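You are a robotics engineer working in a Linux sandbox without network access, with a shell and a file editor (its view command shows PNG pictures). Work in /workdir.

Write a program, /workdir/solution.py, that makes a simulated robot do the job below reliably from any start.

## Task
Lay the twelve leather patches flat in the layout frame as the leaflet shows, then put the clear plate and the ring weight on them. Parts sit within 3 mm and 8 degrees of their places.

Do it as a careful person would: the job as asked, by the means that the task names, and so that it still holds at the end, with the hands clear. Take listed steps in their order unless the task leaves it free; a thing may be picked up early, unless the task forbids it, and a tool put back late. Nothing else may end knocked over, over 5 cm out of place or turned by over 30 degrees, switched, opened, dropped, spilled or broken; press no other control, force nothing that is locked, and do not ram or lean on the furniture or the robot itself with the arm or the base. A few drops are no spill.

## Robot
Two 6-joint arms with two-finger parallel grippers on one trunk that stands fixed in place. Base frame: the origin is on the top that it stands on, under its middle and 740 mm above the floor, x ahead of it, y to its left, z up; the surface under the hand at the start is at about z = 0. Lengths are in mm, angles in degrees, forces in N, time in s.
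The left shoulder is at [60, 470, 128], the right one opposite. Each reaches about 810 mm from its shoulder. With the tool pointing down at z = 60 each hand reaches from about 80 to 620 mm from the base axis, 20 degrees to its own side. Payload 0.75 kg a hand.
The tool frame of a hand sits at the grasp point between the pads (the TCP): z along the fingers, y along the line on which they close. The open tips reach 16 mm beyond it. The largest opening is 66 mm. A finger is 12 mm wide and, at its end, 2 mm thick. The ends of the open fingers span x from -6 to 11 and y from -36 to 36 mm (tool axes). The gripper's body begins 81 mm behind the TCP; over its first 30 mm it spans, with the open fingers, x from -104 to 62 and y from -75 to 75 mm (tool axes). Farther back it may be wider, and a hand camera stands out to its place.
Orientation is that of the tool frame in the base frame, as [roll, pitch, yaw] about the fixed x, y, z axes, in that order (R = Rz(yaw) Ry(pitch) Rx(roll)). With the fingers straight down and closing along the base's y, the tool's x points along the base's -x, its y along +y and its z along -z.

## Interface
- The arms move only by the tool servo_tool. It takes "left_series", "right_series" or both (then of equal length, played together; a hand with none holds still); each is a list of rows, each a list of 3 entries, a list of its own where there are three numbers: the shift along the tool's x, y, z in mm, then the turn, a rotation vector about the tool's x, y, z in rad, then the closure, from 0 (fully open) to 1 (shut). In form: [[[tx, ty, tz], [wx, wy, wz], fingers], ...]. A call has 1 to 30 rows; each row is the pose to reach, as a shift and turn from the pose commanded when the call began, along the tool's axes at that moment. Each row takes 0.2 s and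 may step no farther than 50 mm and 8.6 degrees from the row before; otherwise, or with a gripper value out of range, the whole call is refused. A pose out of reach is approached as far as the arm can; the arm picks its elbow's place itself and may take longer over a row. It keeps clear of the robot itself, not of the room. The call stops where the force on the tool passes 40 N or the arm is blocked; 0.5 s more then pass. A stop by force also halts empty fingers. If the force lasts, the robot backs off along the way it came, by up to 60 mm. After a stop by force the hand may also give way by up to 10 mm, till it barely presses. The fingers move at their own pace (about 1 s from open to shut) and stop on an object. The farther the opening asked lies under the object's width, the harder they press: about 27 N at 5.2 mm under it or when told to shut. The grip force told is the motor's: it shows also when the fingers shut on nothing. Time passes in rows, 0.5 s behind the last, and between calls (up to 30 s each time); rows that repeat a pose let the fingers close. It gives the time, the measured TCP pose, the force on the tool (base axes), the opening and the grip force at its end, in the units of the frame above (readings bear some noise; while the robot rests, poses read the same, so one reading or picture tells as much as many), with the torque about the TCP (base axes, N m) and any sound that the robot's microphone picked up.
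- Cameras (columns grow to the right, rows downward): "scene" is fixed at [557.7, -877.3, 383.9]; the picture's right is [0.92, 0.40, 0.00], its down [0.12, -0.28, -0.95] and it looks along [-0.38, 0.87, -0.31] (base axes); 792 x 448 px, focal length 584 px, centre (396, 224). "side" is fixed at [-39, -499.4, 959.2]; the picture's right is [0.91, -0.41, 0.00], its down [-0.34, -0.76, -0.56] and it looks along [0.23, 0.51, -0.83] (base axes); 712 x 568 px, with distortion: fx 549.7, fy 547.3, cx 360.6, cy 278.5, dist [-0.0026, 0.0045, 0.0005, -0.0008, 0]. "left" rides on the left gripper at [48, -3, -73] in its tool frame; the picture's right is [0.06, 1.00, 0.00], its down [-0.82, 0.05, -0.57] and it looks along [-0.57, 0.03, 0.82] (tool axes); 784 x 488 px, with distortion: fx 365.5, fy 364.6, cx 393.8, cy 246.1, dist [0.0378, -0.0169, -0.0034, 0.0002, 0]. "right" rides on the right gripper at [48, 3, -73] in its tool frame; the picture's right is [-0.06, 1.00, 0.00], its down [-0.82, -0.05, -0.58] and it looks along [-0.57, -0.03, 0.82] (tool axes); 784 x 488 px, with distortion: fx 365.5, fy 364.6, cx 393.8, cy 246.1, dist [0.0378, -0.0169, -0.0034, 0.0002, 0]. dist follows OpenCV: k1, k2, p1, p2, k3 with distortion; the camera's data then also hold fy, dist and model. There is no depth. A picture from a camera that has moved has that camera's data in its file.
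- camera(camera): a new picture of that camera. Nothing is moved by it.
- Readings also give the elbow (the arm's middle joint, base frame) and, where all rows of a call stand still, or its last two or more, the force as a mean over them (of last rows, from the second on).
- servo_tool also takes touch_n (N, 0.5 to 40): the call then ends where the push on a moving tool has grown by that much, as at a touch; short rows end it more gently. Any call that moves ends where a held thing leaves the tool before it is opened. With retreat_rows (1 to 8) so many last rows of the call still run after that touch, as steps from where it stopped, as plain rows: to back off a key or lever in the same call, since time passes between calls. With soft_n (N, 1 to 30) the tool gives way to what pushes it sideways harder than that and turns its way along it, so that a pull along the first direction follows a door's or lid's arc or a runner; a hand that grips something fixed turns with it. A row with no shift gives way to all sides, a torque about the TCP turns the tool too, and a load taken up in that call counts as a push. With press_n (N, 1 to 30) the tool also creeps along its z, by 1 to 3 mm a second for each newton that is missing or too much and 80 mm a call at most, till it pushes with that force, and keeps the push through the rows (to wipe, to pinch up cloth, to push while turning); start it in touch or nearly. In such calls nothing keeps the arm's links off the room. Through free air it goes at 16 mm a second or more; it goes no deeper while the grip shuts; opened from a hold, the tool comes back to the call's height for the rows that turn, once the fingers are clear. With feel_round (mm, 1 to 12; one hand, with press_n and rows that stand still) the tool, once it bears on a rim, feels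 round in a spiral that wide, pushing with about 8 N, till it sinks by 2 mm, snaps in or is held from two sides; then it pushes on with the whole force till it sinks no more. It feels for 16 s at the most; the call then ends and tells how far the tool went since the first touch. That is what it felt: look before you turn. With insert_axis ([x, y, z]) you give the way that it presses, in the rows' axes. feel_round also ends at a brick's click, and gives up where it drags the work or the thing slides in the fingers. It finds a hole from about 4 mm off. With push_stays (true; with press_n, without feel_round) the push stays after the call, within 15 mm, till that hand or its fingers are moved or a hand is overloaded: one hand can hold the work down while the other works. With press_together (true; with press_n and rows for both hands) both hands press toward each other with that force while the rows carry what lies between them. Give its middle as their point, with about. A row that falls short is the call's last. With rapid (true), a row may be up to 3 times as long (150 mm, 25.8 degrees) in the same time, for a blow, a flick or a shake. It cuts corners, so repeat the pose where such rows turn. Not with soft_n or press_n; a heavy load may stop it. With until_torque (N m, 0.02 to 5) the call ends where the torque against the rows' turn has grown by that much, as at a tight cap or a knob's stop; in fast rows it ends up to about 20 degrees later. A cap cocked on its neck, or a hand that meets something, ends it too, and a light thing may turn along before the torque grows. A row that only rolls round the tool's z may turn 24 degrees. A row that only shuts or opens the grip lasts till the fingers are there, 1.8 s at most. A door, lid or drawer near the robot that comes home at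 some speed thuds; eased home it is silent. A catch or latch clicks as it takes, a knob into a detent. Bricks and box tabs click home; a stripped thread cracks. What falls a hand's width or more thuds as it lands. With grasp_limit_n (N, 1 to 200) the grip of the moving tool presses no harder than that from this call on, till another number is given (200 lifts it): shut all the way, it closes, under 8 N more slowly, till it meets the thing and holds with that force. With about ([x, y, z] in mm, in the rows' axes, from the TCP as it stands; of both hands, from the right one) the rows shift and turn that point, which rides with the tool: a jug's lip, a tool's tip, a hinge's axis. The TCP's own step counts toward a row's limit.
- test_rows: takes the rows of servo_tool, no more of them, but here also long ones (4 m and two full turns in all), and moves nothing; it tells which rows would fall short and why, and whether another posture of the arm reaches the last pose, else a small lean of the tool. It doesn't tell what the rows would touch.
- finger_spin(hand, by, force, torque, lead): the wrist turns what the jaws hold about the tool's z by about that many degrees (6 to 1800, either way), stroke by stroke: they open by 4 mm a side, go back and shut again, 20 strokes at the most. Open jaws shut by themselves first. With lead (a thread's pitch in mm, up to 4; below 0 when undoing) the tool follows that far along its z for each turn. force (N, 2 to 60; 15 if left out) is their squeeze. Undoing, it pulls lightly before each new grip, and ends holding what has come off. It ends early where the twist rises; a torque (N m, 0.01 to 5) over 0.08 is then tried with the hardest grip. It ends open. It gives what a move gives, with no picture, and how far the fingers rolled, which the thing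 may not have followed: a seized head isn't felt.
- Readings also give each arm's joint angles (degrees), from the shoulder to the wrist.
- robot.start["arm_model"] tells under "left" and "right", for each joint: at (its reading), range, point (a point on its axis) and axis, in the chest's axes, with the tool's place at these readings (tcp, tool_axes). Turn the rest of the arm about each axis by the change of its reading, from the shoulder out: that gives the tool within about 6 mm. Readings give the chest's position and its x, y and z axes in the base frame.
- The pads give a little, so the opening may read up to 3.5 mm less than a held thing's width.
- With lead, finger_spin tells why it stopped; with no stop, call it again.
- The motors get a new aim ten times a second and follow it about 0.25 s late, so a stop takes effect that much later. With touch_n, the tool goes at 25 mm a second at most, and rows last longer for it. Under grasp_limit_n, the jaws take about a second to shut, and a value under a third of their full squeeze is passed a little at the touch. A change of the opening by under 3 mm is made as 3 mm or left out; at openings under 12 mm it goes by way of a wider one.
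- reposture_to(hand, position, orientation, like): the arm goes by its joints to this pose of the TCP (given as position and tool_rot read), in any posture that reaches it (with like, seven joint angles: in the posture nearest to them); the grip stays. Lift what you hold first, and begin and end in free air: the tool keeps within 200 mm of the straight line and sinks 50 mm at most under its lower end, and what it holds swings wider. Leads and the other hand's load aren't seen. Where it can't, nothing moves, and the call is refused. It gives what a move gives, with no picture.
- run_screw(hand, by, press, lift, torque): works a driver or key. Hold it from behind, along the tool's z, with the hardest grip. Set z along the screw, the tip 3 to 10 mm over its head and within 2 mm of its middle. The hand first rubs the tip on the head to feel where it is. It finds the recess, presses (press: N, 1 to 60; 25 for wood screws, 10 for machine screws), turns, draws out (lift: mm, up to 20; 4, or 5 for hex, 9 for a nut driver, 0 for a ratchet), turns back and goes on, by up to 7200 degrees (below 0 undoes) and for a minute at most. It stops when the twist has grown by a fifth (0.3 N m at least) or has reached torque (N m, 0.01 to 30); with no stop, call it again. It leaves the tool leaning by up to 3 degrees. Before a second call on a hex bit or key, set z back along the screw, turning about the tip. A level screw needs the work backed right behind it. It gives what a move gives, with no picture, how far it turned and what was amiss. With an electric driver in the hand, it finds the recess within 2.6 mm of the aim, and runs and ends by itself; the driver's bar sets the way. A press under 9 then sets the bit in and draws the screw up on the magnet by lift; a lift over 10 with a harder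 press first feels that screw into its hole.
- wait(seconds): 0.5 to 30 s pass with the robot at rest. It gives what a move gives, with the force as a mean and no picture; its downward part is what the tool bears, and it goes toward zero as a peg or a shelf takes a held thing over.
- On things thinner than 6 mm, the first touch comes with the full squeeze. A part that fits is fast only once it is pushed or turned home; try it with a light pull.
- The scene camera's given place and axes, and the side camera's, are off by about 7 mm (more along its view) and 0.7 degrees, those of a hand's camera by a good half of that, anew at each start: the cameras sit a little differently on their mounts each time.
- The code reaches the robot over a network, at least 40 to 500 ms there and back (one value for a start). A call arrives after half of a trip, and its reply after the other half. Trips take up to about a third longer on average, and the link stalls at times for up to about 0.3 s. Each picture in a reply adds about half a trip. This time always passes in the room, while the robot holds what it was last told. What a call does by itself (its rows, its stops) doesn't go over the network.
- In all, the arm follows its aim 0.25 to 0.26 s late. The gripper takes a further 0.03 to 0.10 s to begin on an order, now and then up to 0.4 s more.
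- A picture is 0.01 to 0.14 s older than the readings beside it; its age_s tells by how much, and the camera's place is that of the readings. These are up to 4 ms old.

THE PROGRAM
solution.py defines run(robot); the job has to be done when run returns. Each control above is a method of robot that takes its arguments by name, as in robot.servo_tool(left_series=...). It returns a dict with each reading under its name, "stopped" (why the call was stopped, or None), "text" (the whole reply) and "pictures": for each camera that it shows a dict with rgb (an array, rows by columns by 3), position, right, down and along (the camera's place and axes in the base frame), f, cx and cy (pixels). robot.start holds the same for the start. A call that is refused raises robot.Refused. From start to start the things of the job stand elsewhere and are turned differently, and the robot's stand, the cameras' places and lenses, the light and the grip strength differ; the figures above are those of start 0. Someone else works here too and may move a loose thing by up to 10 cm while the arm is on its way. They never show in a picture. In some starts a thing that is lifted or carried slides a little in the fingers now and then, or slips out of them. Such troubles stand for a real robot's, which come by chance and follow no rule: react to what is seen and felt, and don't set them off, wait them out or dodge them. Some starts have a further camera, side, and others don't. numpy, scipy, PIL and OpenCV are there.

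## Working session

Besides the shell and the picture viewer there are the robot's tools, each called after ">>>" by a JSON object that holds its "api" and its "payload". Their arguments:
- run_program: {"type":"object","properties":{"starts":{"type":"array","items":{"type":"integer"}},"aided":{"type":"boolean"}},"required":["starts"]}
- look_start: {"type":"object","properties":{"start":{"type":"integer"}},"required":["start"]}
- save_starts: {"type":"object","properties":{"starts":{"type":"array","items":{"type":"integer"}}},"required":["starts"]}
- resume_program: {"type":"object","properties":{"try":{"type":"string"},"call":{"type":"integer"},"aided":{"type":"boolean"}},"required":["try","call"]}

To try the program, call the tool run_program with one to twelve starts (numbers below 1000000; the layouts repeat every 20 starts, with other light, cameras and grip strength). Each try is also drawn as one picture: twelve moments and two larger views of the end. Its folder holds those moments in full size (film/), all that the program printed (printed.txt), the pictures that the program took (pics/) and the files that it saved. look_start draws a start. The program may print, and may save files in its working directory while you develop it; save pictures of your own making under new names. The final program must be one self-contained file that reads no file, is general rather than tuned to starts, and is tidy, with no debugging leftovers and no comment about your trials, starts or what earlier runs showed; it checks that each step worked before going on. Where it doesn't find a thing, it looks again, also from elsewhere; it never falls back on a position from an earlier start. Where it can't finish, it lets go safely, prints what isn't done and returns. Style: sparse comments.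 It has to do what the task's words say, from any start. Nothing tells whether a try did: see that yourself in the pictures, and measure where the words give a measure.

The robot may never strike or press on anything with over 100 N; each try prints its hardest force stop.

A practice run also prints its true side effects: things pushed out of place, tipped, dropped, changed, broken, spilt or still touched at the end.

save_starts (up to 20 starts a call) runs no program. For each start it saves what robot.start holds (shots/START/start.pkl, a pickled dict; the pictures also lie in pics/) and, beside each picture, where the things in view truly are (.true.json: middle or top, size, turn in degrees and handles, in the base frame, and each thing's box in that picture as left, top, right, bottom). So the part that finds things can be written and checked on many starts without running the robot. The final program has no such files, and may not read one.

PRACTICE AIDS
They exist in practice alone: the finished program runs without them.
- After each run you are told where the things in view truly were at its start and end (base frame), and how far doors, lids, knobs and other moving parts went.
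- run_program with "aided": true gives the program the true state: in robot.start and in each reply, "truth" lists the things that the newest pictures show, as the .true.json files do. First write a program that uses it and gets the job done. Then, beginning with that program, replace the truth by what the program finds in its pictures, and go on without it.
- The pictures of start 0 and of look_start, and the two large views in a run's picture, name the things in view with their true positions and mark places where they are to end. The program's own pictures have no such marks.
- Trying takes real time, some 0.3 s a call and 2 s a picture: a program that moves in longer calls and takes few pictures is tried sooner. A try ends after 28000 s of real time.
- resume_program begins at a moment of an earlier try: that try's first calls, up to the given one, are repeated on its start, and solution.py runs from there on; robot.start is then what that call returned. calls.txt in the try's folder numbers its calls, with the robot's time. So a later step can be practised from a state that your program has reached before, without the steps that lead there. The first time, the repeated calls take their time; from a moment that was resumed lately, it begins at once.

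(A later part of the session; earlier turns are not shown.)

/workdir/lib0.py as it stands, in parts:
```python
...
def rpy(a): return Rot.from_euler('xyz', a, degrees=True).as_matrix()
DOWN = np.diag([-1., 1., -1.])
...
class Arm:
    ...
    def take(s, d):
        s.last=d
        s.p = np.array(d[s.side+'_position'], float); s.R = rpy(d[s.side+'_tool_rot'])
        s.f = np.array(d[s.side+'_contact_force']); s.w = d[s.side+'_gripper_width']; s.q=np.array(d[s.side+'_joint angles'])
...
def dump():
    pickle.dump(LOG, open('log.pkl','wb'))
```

```bash
cd /workdir/runs/003_start0; ls . pics film; cut -c1-420 printed.txt | head -70; head -20 calls.txt | cut -c1-300
```

```text
.:
calls.txt
film
film.png
log.pkl
pics
printed.txt
solution.py

film:
00_0s.png
01_6s.png
02_6s.png
03_12s.png
04_12s.png
05_18s.png
06_18s.png
07_23s.png
08_23s.png
09_30s.png
10_30s.png
11_34s.png

pics:
000_left.json
000_left.png
000_right.json
000_right.png
000_scene.json
000_scene.png
000_side.json
000_side.png
002_right.json
002_right.png
004_right.json
004_right.png
007_right.json
007_right.png
009_right.json
009_right.png
011_right.json
011_right.png
013_right.json
013_right.png
016_right.json
016_right.png
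018_right.json
018_right.png
021_right.json
021_right.png
024_right.json
024_right.png
026_right.json
026_right.png
029_right.json
029_right.png
031_right.json
031_right.png
034_right.json
034_right.png
039_left.json
039_left.png
041_left.json
041_left.png
043_left.json
043_left.png
045_left.json
045_left.png
dict_keys(['stopped', 'text', 't', 'left_position', 'left_tool_rot', 'left_contact_force', 'left_ft_torque', 'left_gripper_width', 'left_gripper_force', 'left_joint angles', 'left_elbow', 'right_position', 'right_tool_rot', 'right_contact_force', 'right_ft_torque', 'right_gripper_width', 'right_gripper_force', 'right_joint angles', 'right_elbow', 'chest position', 'chest axes', 'truth', 'pictures', 'arm_model'])
[{'name': 'layout frame', 'centre': [256.0, -7.0, 19.0], 'size': [250.0, 170.0, 37.0], 'yaw': -89.0, 'tilt': 0, 'foot_top_z': [0.0, 37.0]}, {'name': 'leather patch', 'centre': [201.0, -316.0, 19.0], 'size': [55.0, 43.0, 4.0], 'yaw': -79.0, 'tilt': 0, 'foot_top_z': [17.0, 22.0]}, {'name': 'leather patch', 'centre': [195.0, 213.0, 19.0], 'size': [50.0, 57.0, 4.0], 'yaw': -104.0, 'tilt': 0, 'foot_top_z': [17.0, 22.0]}, 
right t=1.8 cmd=[ 250. -300.  200.] err=[-0.4 -3.4  1.5] rot=[-0.3  0.  -0.1] f=[-1.9 -2.4 -1.5] w=65.9 gf=0.0 q=[ 41.5 -19.8   0.  115.4  -0.2  84.6  41.5] stop=None pics=[]
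t: 1.8
left_position: [306.6, 390.3, 316.8]
left_tool_rot: [180.0, -0.4, -180.0]
left_contact_force: [-0.4, 0.4, -0.5]
left_ft_torque: [-0.01, -0.1, 0.02]
left_gripper_width: 65.9
left_gripper_force: 0.1
left_joint angles: [17.8, -16.4, 0.0, 90.1, 0.1, 106.7, 17.8]
left_elbow: [34.1, 478.0, 432.8]
right_position: [249.6, -303.4, 201.5]
right_tool_rot: [-179.7, 0.0, 179.9]
right_contact_force: [-1.9, -2.4, -1.5]
right_ft_torque: [-0.01, 0.09, 0.0]
right_gripper_width: 65.9
right_gripper_force: 0.0
right_joint angles: [41.5, -19.8, 0.0, 115.4, -0.2, 84.6, 41.5]
right_elbow: [26.0, -500.2, 430.0]
right joints allow a turn about the tool's z of: [130.0, -210.0]
chest position: [0.1, 0.0, 127.9]
chest axes: [[1.0, 0.0, 0.0], [0.0, 1.0, 0.0], [0.0, 0.0, 1.0]]
dict_keys(['stopped', 'text', 't', 'left_position', 'left_tool_rot', 'left_contact_force', 'left_ft_torque', 'left_gripper_width', 'left_gripper_force', 'left_joint angles', 'left_elbow', 'right_position', 'right_tool_rot', 'right_contact_force', 'right_ft_torque', 'right_gripper_width', 'right_gripper_force', 'right_joint angles', 'right_elbow', "right joints allow a turn about the tool's z of", 'chest position', 'c
taken
dict_keys(['stopped', 'text', 'taken', 'truth', 'pictures', 'name', 'cam', 'cmd', 'read'])
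right t=3.3 cmd=[ 230. -310.  200.] err=[-0.7 -0.8 -0.4] rot=[-0.46 -0.7   0.11] f=[-3.1 -1.4 -1.7] w=65.9 gf=0.1 q=[ 32.6 -10.7   0.  110.7  12.6 100.8  32.6] stop=None pics=[]
right t=5.8 cmd=[200. -10. 200.] err=[ 1.6 -2.7 -2.2] rot=[-0.82 -0.6  -0.02] f=[-3.5 -6.7 -1.9] w=65.9 gf=0.0 q=[ 64.   33.1   0.   50.6  22.5 107.   68.8] stop=None pics=[]
right t=7.0 cmd=[230. -10. 130.] err=[-2.3  2.4  1.4] rot=[-0.45 -0.6   0.21] f=[0.6 1.  2.2] w=65.9 gf=0.0 q=[61.7 37.   0.  56.6 21.4 98.4 62.5] stop=None pics=[]
right t=8.5 cmd=[250. -10. 100.] err=[  0.8  -2.4 -19. ] rot=[-2.3   0.9   0.22] f=[ 2.4  7.7 -0.1] w=65.9 gf=0.1 q=[67.4 32.8  0.  70.2  0.  79.6 67.2] stop=None pics=[]
right t=10.6 cmd=[430. -90. 130.] err=[ -2.9  -0.4 -18.6] rot=[-2.01  1.08  0.09] f=[ 3.   4.6 -0.4] w=65.9 gf=0.0 q=[ 53.4  27.1   0.   77.1 -22.4  64.3  60.6] stop=None pics=[]
right t=11.9 cmd=[470. -90. 210.] err=[-3.2 -0.2 -3.3] rot=[-0.81 -0.1   0.12] f=[-4.3 -6.  -2.2] w=65.9 gf=0.2 q=[ 49.9  30.    0.   54.4 -19.7  80.1  50.3] stop=None pics=[]
right t=13.2 cmd=[510. -90. 290.] err=[-16.6   2.2 -31.3] rot=[-0.64  0.2   0.21] f=[-2.1 -2.6 -0.4] w=65.9 gf=0.0 q=[ 47.7  46.3   0.   14.1 -18.9 102.   40.4] stop=None pics=[]
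right t=14.9 cmd=[430. -90. 200.] err=[-13.8  -3.7 -46.3] rot=[-2.19  1.18 -0.19] f=[4.6 5.1 0.1] w=65.9 gf=0.0 q=[ 54.3  23.7   0.   74.5 -21.7  70.5  59.2] stop=None pics=[]
right t=16.2 cmd=[430.  10. 130.] err=[-16.   -4.6 -33.6] rot=[-0.91  0.2   0.18] f=[-2.9 -7.5 -1. ] w=65.9 gf=0.1 q=[ 60.5  43.7   0.   51.2 -22.7  74.2  64.3] stop=None pics=[]
right t=17.6 cmd=[470.  10. 210.] err=[-24.1  -1.8 -49.9] rot=[-0.9  -0.2   0.08] f=[-0.7 -2.8 -0.6] w=65.9 gf=0.0 q=[ 58.   57.1   0.   13.4 -21.7  95.7  52.8] stop=None pics=[]
right t=18.5 cmd=[510.  10. 290.] err=[ -63.6   -2.3 -129.9] rot=[-0.9  -0.2   0.08] f=[ 0.1 -0.2  1.3] w=65.9 gf=0.1 q=[ 57.9  57.8   0.   12.1 -21.7  96.4  52.5] stop=None pics=[]
right t=20.1 cmd=[430.  10. 200.] err=[ -64.4   -7.8 -149.4] rot=[-2.74  0.87 -0.15] f=[ 2.8  6.7 -0.5] w=65.9 gf=0.1 q=[ 65.   41.2   0.   64.6 -24.8  68.   72.7] stop=None pics=[]
right t=21.5 cmd=[430. 110. 130.] err=[ -59.2  -23.9 -108.5] rot=[-0.45 -0.7  -0.31] f=[-2.1 -6.4  7.1] w=65.1 gf=0.1 q=[ 68.1  70.6   0.   13.8 -24.   86.3  67.8] stop=None pics=[]
right t=22.4 cmd=[470. 110. 210.] err=[ -98.9  -23.7 -188.4] rot=[-0.45 -0.8  -0.01] f=[-1.2 -4.6  2.8] w=65.5 gf=0.0 q=[ 68.1  70.6   0.   13.8 -24.   86.3  67.5] stop=None pics=[]
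right t=23.2 cmd=[510. 110. 290.] err=[-138.8  -23.8 -268.3] rot=[-0.54 -0.7   0.14] f=[-0.2  0.7  3.1] w=65.9 gf=0.0 q=[ 68.1  71.4   0.   12.  -23.9  87.1  67. ] stop=None pics=[]
right t=24.8 cmd=[430. 110. 200.] err=[ -66.4  -22.8 -171.9] rot=[ 2.56 -7.39  1.69] f=[-3.  -9.3 -0.7] w=65.9 gf=0.0 q=[ 70.2  57.1   0.   41.5 -31.2  69.3  77.1] stop=stopped in row 4 (right hand): the force on the tool passed its limit at 50 N (the readings are from after the stop); the commanded pose is now the measured one pics=[]
right t=28.0 cmd=[ 300. -300.  200.] err=[ -23.6   54.6 -176.4] rot=[  7.73 -15.1    3.77] f=[ -5.6 -12.   10.1] w=65.9 gf=0.3 q=[ 49.9  -2.2   0.  138.1 -12.3  28.8  56. ] stop=stopped in row 13 (right hand): the force on the tool passed its limit at 48 N (the readings are from after the stop); the commanded pose is now the measured one pics=[]
left t=29.6 cmd=[230. 300. 200.] err=[2.3 0.4 6.8] rot=[ 0.  -1.   0.1] f=[0.1 0.2 1.5] w=65.9 gf=0.1 q=[ 33.8  -9.7   0.  108.2  13.4 101.5  34.2] stop=None pics=[]
left t=31.2 cmd=[390. 300. 200.] err=[-1.9  0.5 -0.6] rot=[ 0.  -0.2  0.1] f=[-4.7  1.6 -1.7] w=65.9 gf=0.0 q=[ 22.3  17.3   0.   75.8   9.8 109.9  23.9] stop=None pics=[]
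left t=32.7 cmd=[370. 300. 130.] err=[ 0.8  1.5 -5.4] rot=[0.5  1.6  0.09] f=[ 3.9 -2.4  0. ] w=65.9 gf=0.0 q=[ 28.3   3.3   0.  106.2   0.4  72.3  28.2] stop=None pics=[]
left t=34.0 cmd=[370. 400. 130.] err=[ 0.8 -1.5 -4.8] rot=[ 0.2  1.1 -0.1] f=[ 4.3 -0.9  0.8] w=65.9 gf=0.0 q=[ 12.9  -3.3   0.  114.    0.1  70.5  12.7] stop=None pics=[]
1 1.8 s servo_tool
2 1.9 s camera
3 3.3 s servo_tool
4 3.4 s camera
5 5.8 s servo_tool
6 5.8 s camera
7 7.0 s servo_tool
8 7.1 s camera
9 8.5 s servo_tool
10 8.6 s camera
11 10.6 s servo_tool
12 10.7 s camera
13 11.9 s servo_tool
14 12.0 s camera
15 13.2 s servo_tool
16 13.3 s camera
17 14.9 s servo_tool
18 16.2 s servo_tool
19 16.3 s camera
20 17.6 s servo_tool
```

```bash
cd /workdir; cat > tmp/mont.py <<'E'
import sys,cv2,numpy as np
out=sys.argv[1]; cols=int(sys.argv[2]); sc=float(sys.argv[3]); fs=sys.argv[4:]
ims=[]
for f in fs:
    im=cv2.imread(f); im=cv2.resize(im,(int(784*sc),int(784*sc*im.shape[0]/im.shape[1])),interpolation=cv2.INTER_AREA if sc<1 else cv2.INTER_CUBIC)
    cv2.putText(im,f.split('/')[-1][:-4],(5,18),0,.6,(0,255,255),2); ims.append(im)
h=max(i.shape[0] for i in ims); ims=[np.pad(i,((0,h-i.shape[0]),(0,0),(0,0))) for i in ims]
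while len(ims)%cols: ims.append(np.zeros_like(ims[0]))
cv2.imwrite(out,np.vstack([np.hstack(ims[i:i+cols]) for i in range(0,len(ims),cols)]))
E
cd runs/003_start0/pics; python3 /workdir/tmp/mont.py /workdir/tmp/a.jpg 2 1 004_right.png 009_right.png 011_right.png 039_left.png 041_left.png 043_left.png;  python3 /workdir/tmp/mont.py /workdir/tmp/b.jpg 2 1 013_right.png 016_right.png 018_right.png 021_right.png 024_right.png 029_right.png
```

```text
(no output)
```

View /workdir/tmp/a.jpg

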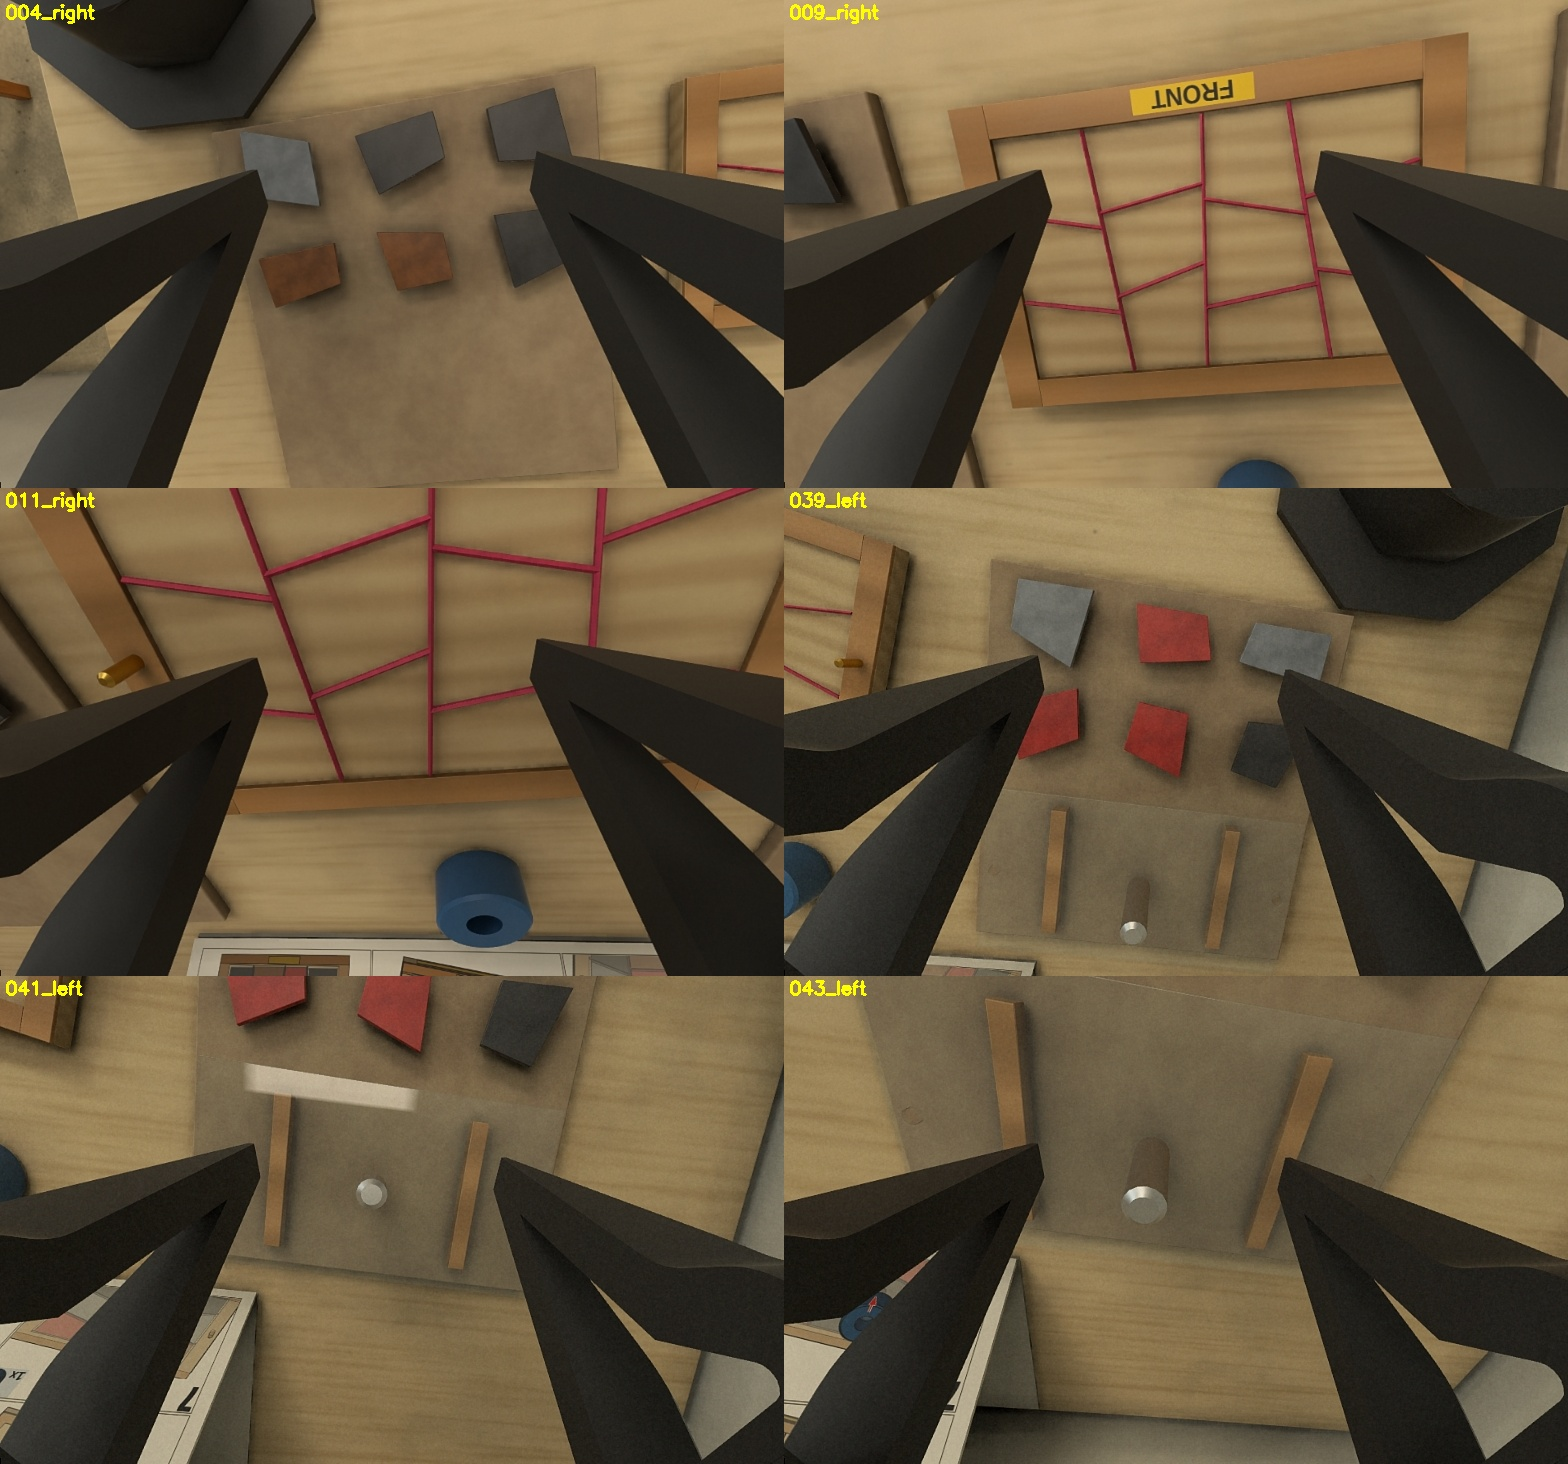

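View /workdir/tmp/b.jpg

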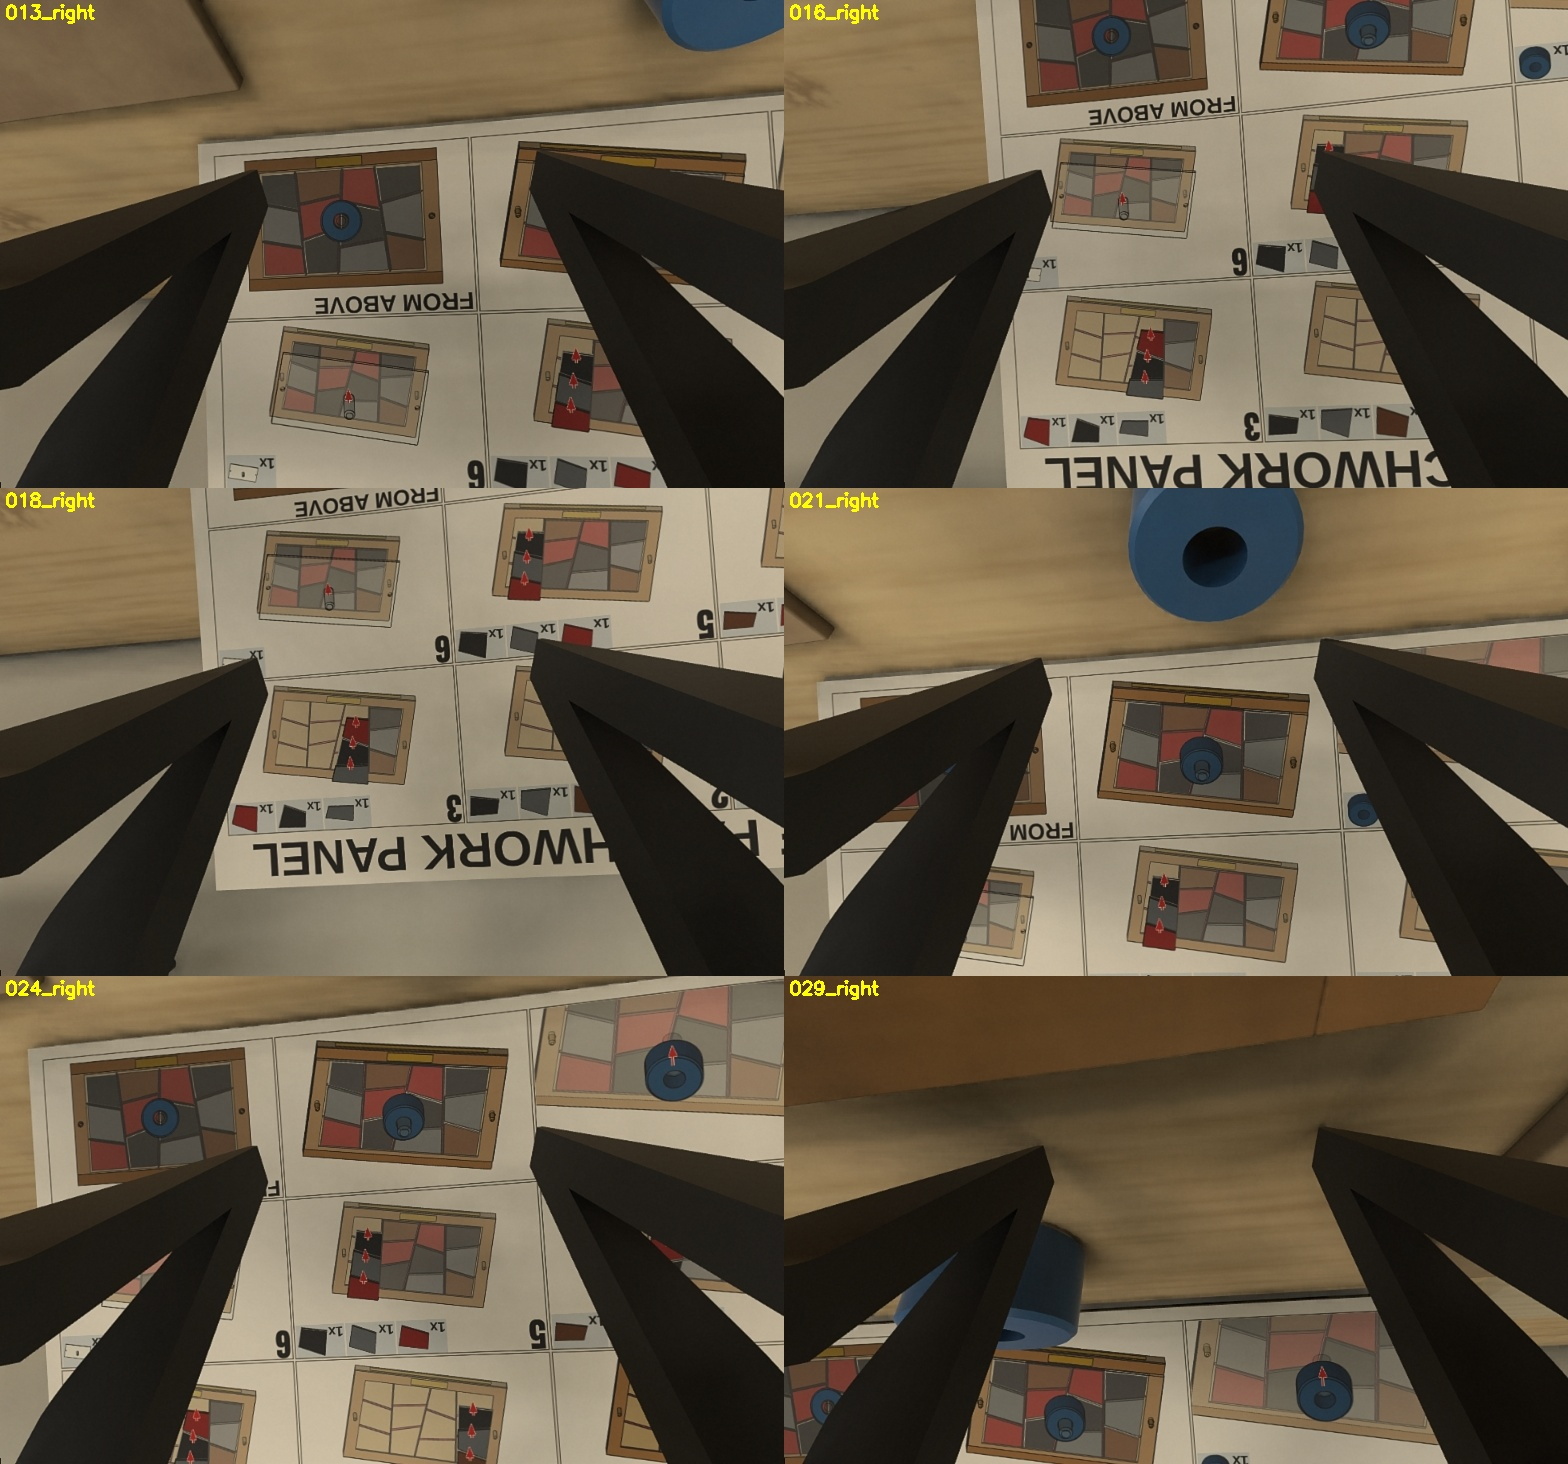

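```bash
cd /workdir/runs/003_start0/pics; python3 - <<'E'
import cv2,numpy as np
def crop(f,x0,y0,x1,y1,s,rot=True):
    im=cv2.imread(f)[y0:y1,x0:x1]
    if rot: im=im[::-1,::-1]
    im=np.clip(im.astype(float)*1.5,0,255).astype(np.uint8)
    return cv2.resize(im,None,fx=s,fy=s,interpolation=cv2.INTER_CUBIC)
a=crop('013_right.png',235,135,455,305,4)
b=crop('021_right.png',305,175,535,345,4)
c=crop('011_right.png',40,20,490,190,4,False)
w=max(a.shape[1]+b.shape[1],c.shape[1])
cv2.imwrite('/workdir/tmp/a.jpg',np.vstack([np.hstack([a,b]),c]))
E
```

```text
(no output)
```

View /workdir/tmp/a.jpg

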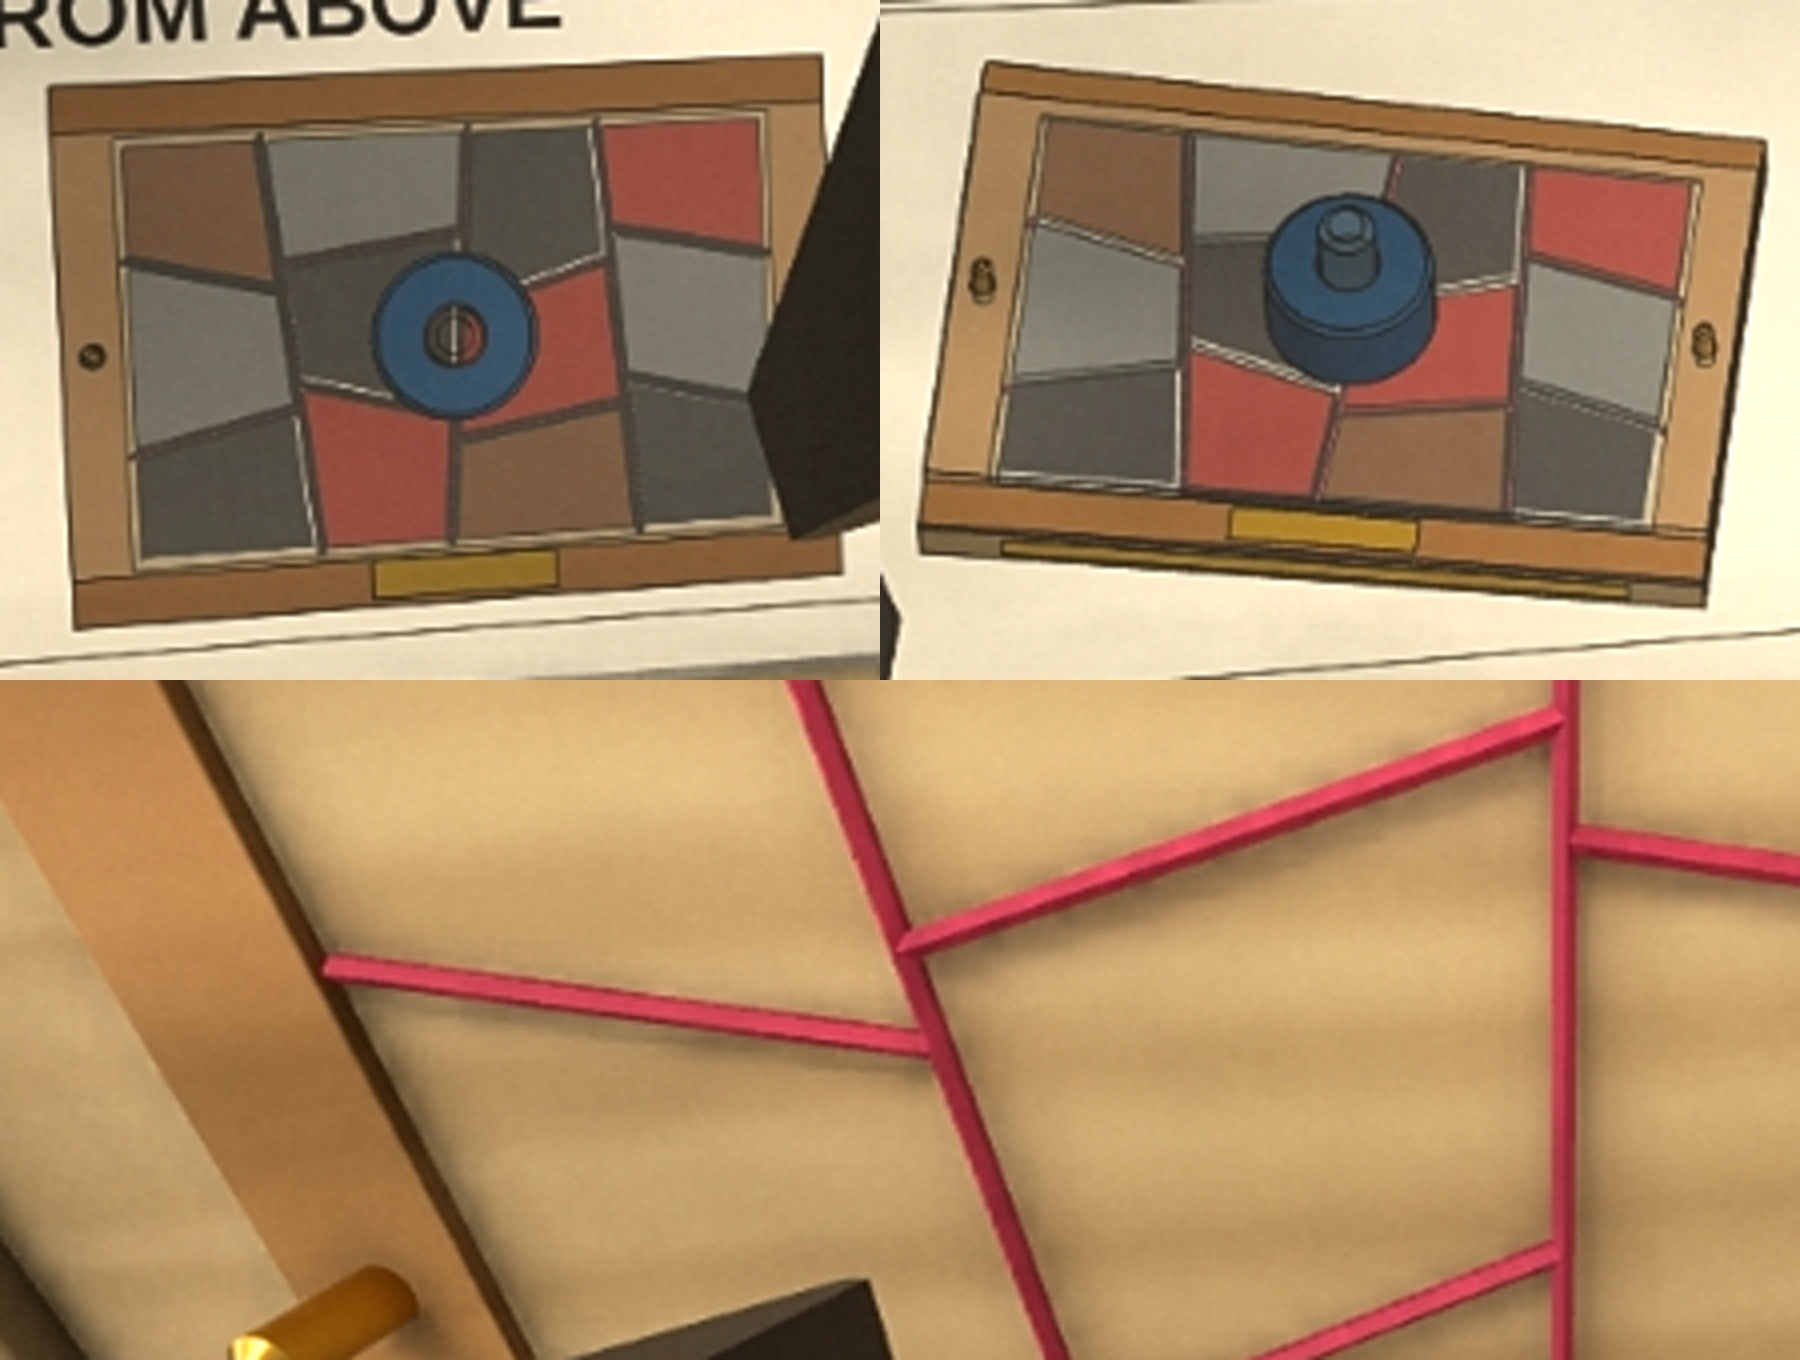

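View /workdir/runs/003_start0/film.png

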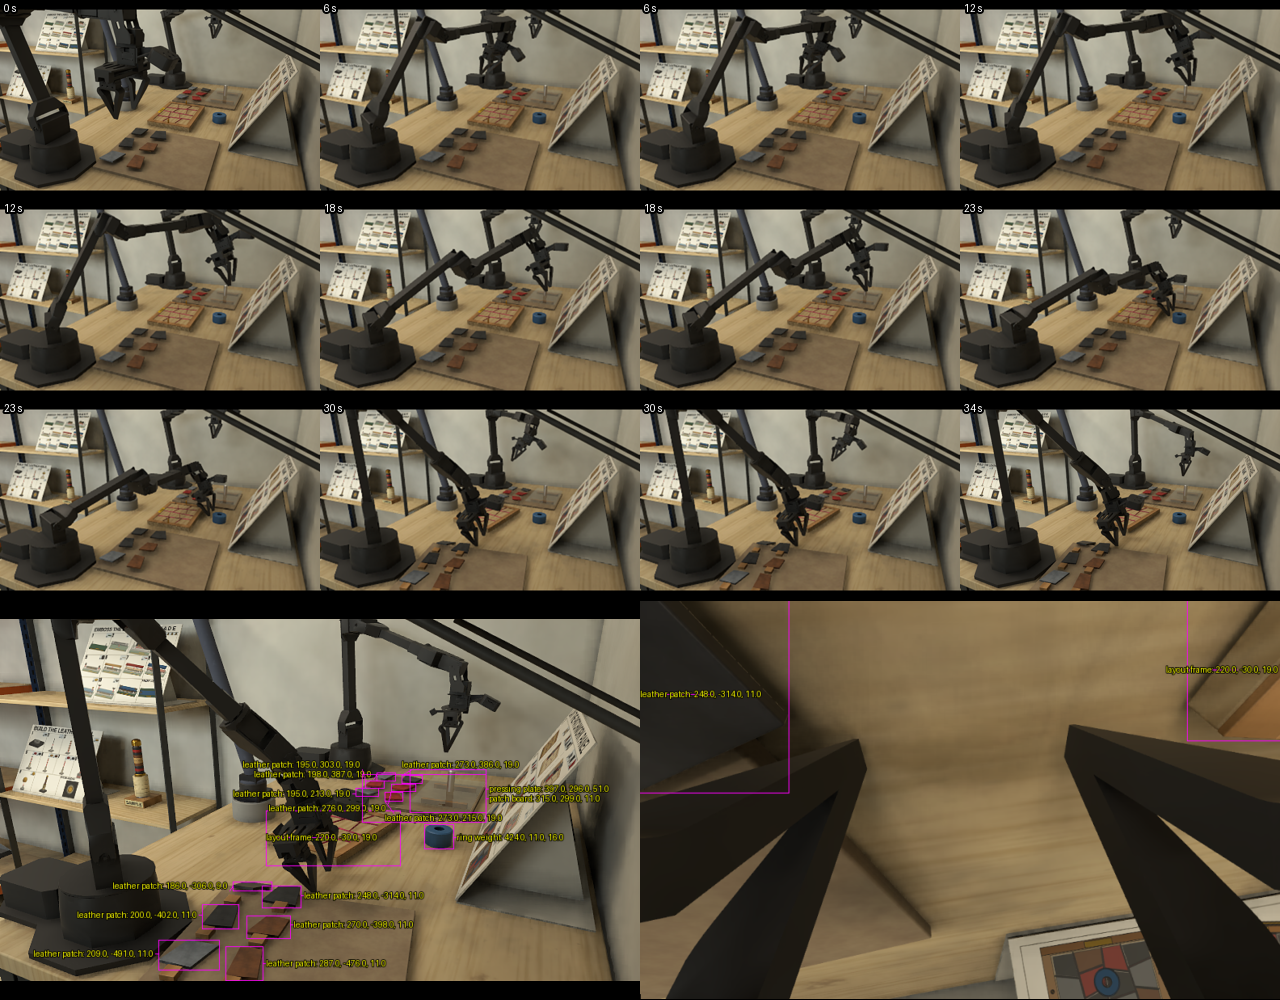

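```bash
cd /workdir
cat > kin.py <<'E'
def rx(a): c, s = np.cos(a), np.sin(a); return np.array([[1,0,0],[0,c,-s],[0,s,c]])
def ry(a): c, s = np.cos(a), np.sin(a); return np.array([[c,0,s],[0,1,0],[-s,0,c]])
def rz(a): c, s = np.cos(a), np.sin(a); return np.array([[c,-s,0],[s,c,0],[0,0,1]])
TOOL = np.array([[0,0,1.],[0,1,0],[-1,0,0]])
LH=199.7
def fk(q, side):
    s = 1 if side=='right' else -1
    a = np.radians(q)
    R = rz(s*a[0]) @ ry(a[1]); p = np.array([60,-470*s,128.]) + R @ [60,0,300]
    R = R @ ry(a[2]-np.pi/2); p = p + R @ [300,0,0]
    R = R @ rx(s*a[3]) @ ry(a[4]) @ rx(s*a[5])
    return p + R[:,0]*LH, R @ TOOL
def ik(p, R, side):
    s = 1 if side=='right' else -1
    w = np.array(p) - R[:,2]*LH - [60,-470*s,128]
    a1 = np.arctan2(w[1], w[0]); r = np.hypot(w[0], w[1]); l1 = np.hypot(60,300); o = np.arctan2(60,300)
    c = (r*r+w[2]**2-l1*l1-300**2)/(2*l1*300)
    if c>1: return None
    e = np.arccos(c)
    a2 = np.arctan2(r, w[2]) - np.arctan2(300*np.sin(e), l1+300*c) - o
    a3 = e + o
    M = (rz(a1) @ ry(a2+a3-np.pi/2)).T @ R @ TOOL.T
    a5 = np.arccos(np.clip(M[0,0],-1,1)); a4 = np.arctan2(M[1,0], -M[2,0]); a6 = np.arctan2(M[0,1], M[0,2])
    return np.degrees([s*a1,a2,a3,s*a4,a5,s*a6])
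E
python3 - <<'E'
exec(open('/workdir/lib0.py').read()); exec(open('/workdir/kin.py').read())
for s in range(0,20,2):
    st=pickle.load(open(f'/workdir/shots/{s}/start.pkl','rb'))
    for side in ('left','right'):
        q=np.delete(st['arm_model'][side]['at'],2); p,R=fk(q,side)
        Rr=rpy(st[side+'_tool_rot']); c=st['pictures'][side]
        Rc=np.array([c['right'],c['down'],c['along']]).T
        print(s,side,p-st[side+'_position'],np.degrees(Rot.from_matrix(R@Rr.T).as_rotvec()),ik(p,R,side)-q, Rr.T@(c['position']-st[side+'_position']), Rot.from_matrix(Rr.T@Rc).as_euler('xyz',True), c['f'],c['cx'],c['cy'],c.get('dist'))
E
```

```text
0 left [ 0.3  -0.16  0.01] [-0.04  0.1  -0.07] [ 0.  0. -0.  0.  0.  0.] [ 47.81  -3.17 -72.77] [-35.     0.02  86.62] 365.5 393.8 246.1 [ 0.04 -0.02 -0.    0.    0.  ]
0 right [0.37 0.04 0.17] [-0.01  0.01  0.07] [0. 0. 0. 0. 0. 0.] [ 48.03   1.84 -73.09] [-35.1    0.06  93.43] 365.5 393.8 246.1 [ 0.04 -0.02 -0.    0.    0.  ]
2 left [0.4  0.04 0.16] [ 0.02  0.06 -0.04] [ 0. -0.  0.  0.  0.  0.] [ 47.33  -2.48 -72.69] [-35.03   0.01  86.56] 365.5 393.8 246.1 [ 0.04 -0.02 -0.    0.    0.  ]
2 right [ 0.42 -0.04 -0.09] [-0.04  0.05  0.03] [-0.  0. -0.  0.  0. -0.] [ 46.76   3.69 -73.11] [-35.04  -0.06  93.45] 365.5 393.8 246.1 [ 0.04 -0.02 -0.    0.    0.  ]
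4 left [ 0.16 -0.22 -0.  ] [ 0.03  0.06 -0.01] [0. 0. 0. 0. 0. 0.] [ 47.9   -2.73 -72.58] [-35.09  -0.01  86.52] 365.5 393.8 246.1 [ 0.04 -0.02 -0.    0.    0.  ]
4 right [-0.05  0.2  -0.14] [0.   0.03 0.07] [ 0.   -0.06  0.12  0.   -0.06  0.  ] [ 48.46   3.76 -73.07] [-35.1   -0.06  93.38] 365.5 393.8 246.1 [ 0.04 -0.02 -0.    0.    0.  ]
6 left [ 0.46 -0.02  0.1 ] [-0.01  0.1  -0.06] [-0. -0.  0. -0.  0. -0.] [ 48.01  -2.95 -72.68] [-35.    -0.04  86.64] 365.5 393.8 246.1 [ 0.04 -0.02 -0.    0.    0.  ]
6 right [ 0.51 -0.03  0.28] [0.01 0.05 0.02] [-0.  0.  0. -0. -0. -0.] [ 48.49   1.99 -73.15] [-35.05  -0.03  93.51] 365.5 393.8 246.1 [ 0.04 -0.02 -0.    0.    0.  ]
8 left [ 0.35 -0.13  0.09] [ 0.03  0.06 -0.01] [ 0.  0. -0.  0.  0.  0.] [ 47.44  -2.9  -72.69] [-35.07   0.07  86.58] 365.5 393.8 246.1 [ 0.04 -0.02 -0.    0.    0.  ]
8 right [ 0.04  0.33 -0.42] [-0.04  0.02  0.04] [ 0. -0.  0.  0. -0.  0.] [ 47.2    3.64 -73.01] [-35.12  -0.03  93.48] 365.5 393.8 246.1 [ 0.04 -0.02 -0.    0.    0.  ]
10 left [ 0.33 -0.    0.24] [ 0.01  0.   -0.03] [ 0. -0. -0.  0.  0.  0.] [ 47.6   -2.38 -72.67] [-35.06   0.02  86.6 ] 365.5 393.8 246.1 [ 0.04 -0.02 -0.    0.    0.  ]
10 right [ 0.24 -0.18  0.01] [-0.03  0.1   0.05] [ 0.  0. -0.  0.  0.  0.] [ 47.85   3.54 -73.01] [-34.96  -0.04  93.49] 365.5 393.8 246.1 [ 0.04 -0.02 -0.    0.    0.  ]
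12 left [0.14 0.1  0.12] [ 0.04  0.1  -0.08] [ 0.  0. -0. -0.  0.  0.] [ 48.13  -3.1  -72.7 ] [-34.95   0.07  86.65] 365.5 393.8 246.1 [ 0.04 -0.02 -0.    0.    0.  ]
12 right [ 0.48  0.37 -0.21] [ 0.06 -0.    0.08] [ 0.  0. -0. -0.  0. -0.] [ 48.03   1.76 -73.02] [-35.03   0.07  93.44] 365.5 393.8 246.1 [ 0.04 -0.02 -0.    0.    0.  ]
14 left [ 0.36 -0.11  0.21] [ 0.02  0.08 -0.01] [ 0.  0. -0.  0.  0.  0.] [ 47.88  -3.   -72.65] [-35.19   0.    86.56] 365.5 393.8 246.1 [ 0.04 -0.02 -0.    0.    0.  ]
14 right [ 0.37 -0.11  0.05] [0.01 0.05 0.03] [0. 0. 0. 0. 0. 0.] [ 48.57   2.78 -73.3 ] [-35.2   -0.01  93.47] 365.5 393.8 246.1 [ 0.04 -0.02 -0.    0.    0.  ]
16 left [ 0.26 -0.2   0.08] [-0.    0.01 -0.06] [ 0. -0.  0. -0.  0.  0.] [ 47.88  -2.47 -72.55] [-35.08   0.03  86.6 ] 365.5 393.8 246.1 [ 0.04 -0.02 -0.    0.    0.  ]
16 right [ 0.03  0.33 -0.14] [0.05 0.01 0.09] [ 0. -0.  0. -0. -0.  0.] [ 48.18   3.4  -73.3 ] [-35.07   0.05  93.37] 365.5 393.8 246.1 [ 0.04 -0.02 -0.    0.    0.  ]
18 left [ 0.27 -0.29  0.19] [ 0.03  0.   -0.03] [ 0.  0.  0. -0. -0.  0.] [ 47.97  -3.3  -72.57] [-35.12   0.02  86.5 ] 365.5 393.8 246.1 [ 0.04 -0.02 -0.    0.    0.  ]
18 right [ 0.5  -0.16  0.03] [-0.05  0.05  0.  ] [0. 0. 0. 0. 0. 0.] [ 47.76   1.94 -73.01] [-35.08  -0.07  93.43] 365.5 393.8 246.1 [ 0.04 -0.02 -0.    0.    0.  ]
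```

```bash
cd /workdir; sed -i 's/\[60,0,300\]/[59.55,0,300]/; s/np.hypot(60,300)/np.hypot(59.55,300)/; s/np.arctan2(60,300)/np.arctan2(59.55,300)/; s/LH=199.7/LH=199.8/' kin.py
cat > mk.sh <<'E'
#!/bin/bash
cat lib0.py kin.py "$1" > solution.py
E
cat > e2.py <<'E'
REC=[]
def gq(A, q, tag, n=None, hold=0):
    p,R=fk(q,A.side)
    t = A.cR.T @ (p - A.cp); w = Rot.from_matrix(A.cR.T @ R).as_rotvec()
    n = n or int(max(1, np.ceil(np.linalg.norm(t)/30), np.ceil(np.degrees(np.linalg.norm(w))/7)))
    rows = [[(t*k/n).tolist(), (w*k/n).tolist(), A.g] for k in range(1, n+1)]
    rows += [rows[-1]]*hold
    d = A.r.servo_tool(**{A.side+'_series': rows})
    A.cp,A.cR=p,R; A.take(d)
    REC.append((A.side,tag,np.array(q),ik(A.p,A.R,A.side),np.delete(A.q,2),A.f,np.array(d[A.side+'_ft_torque']),d['t'],d['stopped']))
def run(robot):
    for side,s in (('right',-1),('left',1)):
        A=Arm(robot,side)
        d=robot.reposture_to(hand=side,position=[280,300*s,200],orientation=[180,0,180]); print(d['text']); A.take(d)
        A.cp,A.cR=np.array([280,300.*s,200]),DOWN
        for P in ([280,300*s,140],[280,0,140]):
            q=ik(P,DOWN,side); gq(A,q,'big')
            d=robot.wait(seconds=2); A.take(d); print('wait',ik(A.p,A.R,side)-q, A.f)
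            for st,n in ((.4,8),(-.4,16),(.2,22),(-1,5),(1,5),(-.1,3),(-2.,1),(-.1,10),(2.,1)):
                for k in range(n):
                    q=q+st*np.array([1,.8,1,1,1,1]); gq(A,q,str(st))
        gq(A,ik([280,350*s,200],DOWN,side),'big')
    pickle.dump(REC,open('rec.pkl','wb'))
E
./mk.sh e2.py
```

```text
(no output)
```

>>> {"api": "run_program", "payload": {"starts": [0]}}

```text
start 0: the program ran to its end; ended at 250 s after 296 calls; force stops 0; side effects: none; picture: runs/004_start0/film.png
truly, at the start (base frame, mm): layout frame middle [256.0, -7.0, 19.0], turned -89.0 degrees; leather patch middle [201.0, -316.0, 19.0], turned -79.0 degrees; leather patch middle [195.0, 213.0, 19.0], turned -104.0 degrees; leather patch middle [272.0, -314.0, 19.0], turned -82.0 degrees; leather patch middle [276.0, 299.0, 19.0], turned -98.0 degrees; leather patch middle [268.0, -226.0, 19.0], turned -73.0 degrees; leather patch middle [198.0, 387.0, 19.0], turned -101.0 degrees; leather patch middle [281.0, -398.0, 19.0], turned -83.0 degrees; leather patch middle [273.0, 215.0, 19.0], turned -81.0 degrees; leather patch middle [273.0, 386.0, 19.0], turned -106.0 degrees; leather patch middle [196.0, -231.0, 19.0], turned -80.0 degrees; leather patch middle [202.0, -402.0, 19.0], turned -91.0 degrees; leather patch middle [195.0, 303.0, 19.0], turned -82.0 degrees; pressing plate middle [397.0, 296.0, 51.0], turned -92.0 degrees; ring weight middle [424.0, 11.0, 16.0], turned 12.0 degrees; patch board middle [316.0, -312.0, 9.0], turned -87.0 degrees
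truly, at the end (base frame, mm): layout frame middle [256.0, -7.0, 19.0], turned -89.0 degrees; leather patch middle [201.0, -316.0, 19.0], turned -79.0 degrees; leather patch middle [195.0, 213.0, 19.0], turned -104.0 degrees; leather patch middle [272.0, -314.0, 19.0], turned -82.0 degrees; leather patch middle [276.0, 299.0, 19.0], turned -98.0 degrees; leather patch middle [268.0, -226.0, 19.0], turned -73.0 degrees; leather patch middle [198.0, 387.0, 19.0], turned -101.0 degrees; leather patch middle [281.0, -398.0, 19.0], turned -83.0 degrees; leather patch middle [273.0, 215.0, 19.0], turned -81.0 degrees; leather patch middle [273.0, 386.0, 19.0], turned -106.0 degrees; leather patch middle [196.0, -231.0, 19.0], turned -80.0 degrees; leather patch middle [202.0, -402.0, 19.0], turned -91.0 degrees; leather patch middle [195.0, 303.0, 19.0], turned -82.0 degrees; pressing plate middle [397.0, 296.0, 51.0], turned -92.0 degrees; ring weight middle [424.0, 11.0, 16.0], turned 12.0 degrees; patch board middle [315.0, 299.0, 11.0], turned -92.0 degrees
t: 1.5
left_position: [306.6, 390.3, 316.8]
left_tool_rot: [180.0, -0.4, -180.0]
left_contact_force: [-0.4, 0.4, -0.5]
left_ft_torque: [-0.01, -0.11, 0.02]
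left_gripper_width: 65.9
left_gripper_force: 0.1
left_joint angles: [17.8, -16.4, 0.0, 90.1, 0.1, 106.7, 17.8]
left_elbow: [34.1, 478.0, 432.8]
right_position: [277.6, -303.8, 195.7]
right_tool_rot: [-179.1, -0.8, 179.9]
right_contact_force: [-2.2, -2.6, -1.3]
right_ft_torque: [-0.05, 0.12, 0.0]
right_gripper_width: 65.9
right_gripper_force: 0.0
right_joint angles: [37.5, -14.9, 0.0, 112.2, -0.1, 84.0, 37.6]
right_elbow: [44.0, -482.2, 433.0]
chest position: [0.1, 0.0, 127.9]
chest axes: [[1.0, 0.0, 0.0], [0.0, 1.0, 0.0], [0.0, 0.0, 1.0]]
wait [-0.12 -0.1  -0.1  -0.04  0.48 -0.01] [ 0.1 -0.4  1. ]
wait [ 0.08  0.15  1.18 -0.33 -0.38  0.18] [-2.9 -5.8 -2. ]
t: 126.5
left_position: [279.8, 301.3, 200.5]
left_tool_rot: [-179.8, -0.1, -179.9]
left_contact_force: [0.9, -0.5, 1.9]
left_ft_torque: [-0.02, 0.07, -0.03]
left_gripper_width: 65.9
left_gripper_force: 0.2
left_joint angles: [37.3, -15.2, 0.0, 111.5, 0.2, 83.7, 37.3]
left_elbow: [43.1, 483.1, 433.0]
right_position: [283.4, -349.9, 193.3]
right_tool_rot: [-179.4, -0.8, 179.9]
right_contact_force: [2.9, 1.5, 1.3]
right_ft_torque: [0.04, -0.12, -0.03]
right_gripper_width: 65.9
right_gripper_force: 0.1
right_joint angles: [28.3, -18.9, 0.0, 116.2, -0.1, 83.7, 28.4]
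right_elbow: [24.0, -489.0, 431.0]
chest position: [0.1, 0.0, 127.9]
chest axes: [[1.0, 0.0, 0.0], [0.0, 1.0, 0.0], [0.0, 0.0, 1.0]]
wait [-0.02 -0.06  0.26  0.23 -0.24 -0.1 ] [0.1 0.9 1.4]
wait [ 0.13 -0.73  2.29 -0.07 -0.93  0.13] [-2.8  5.7 -1.7]
```

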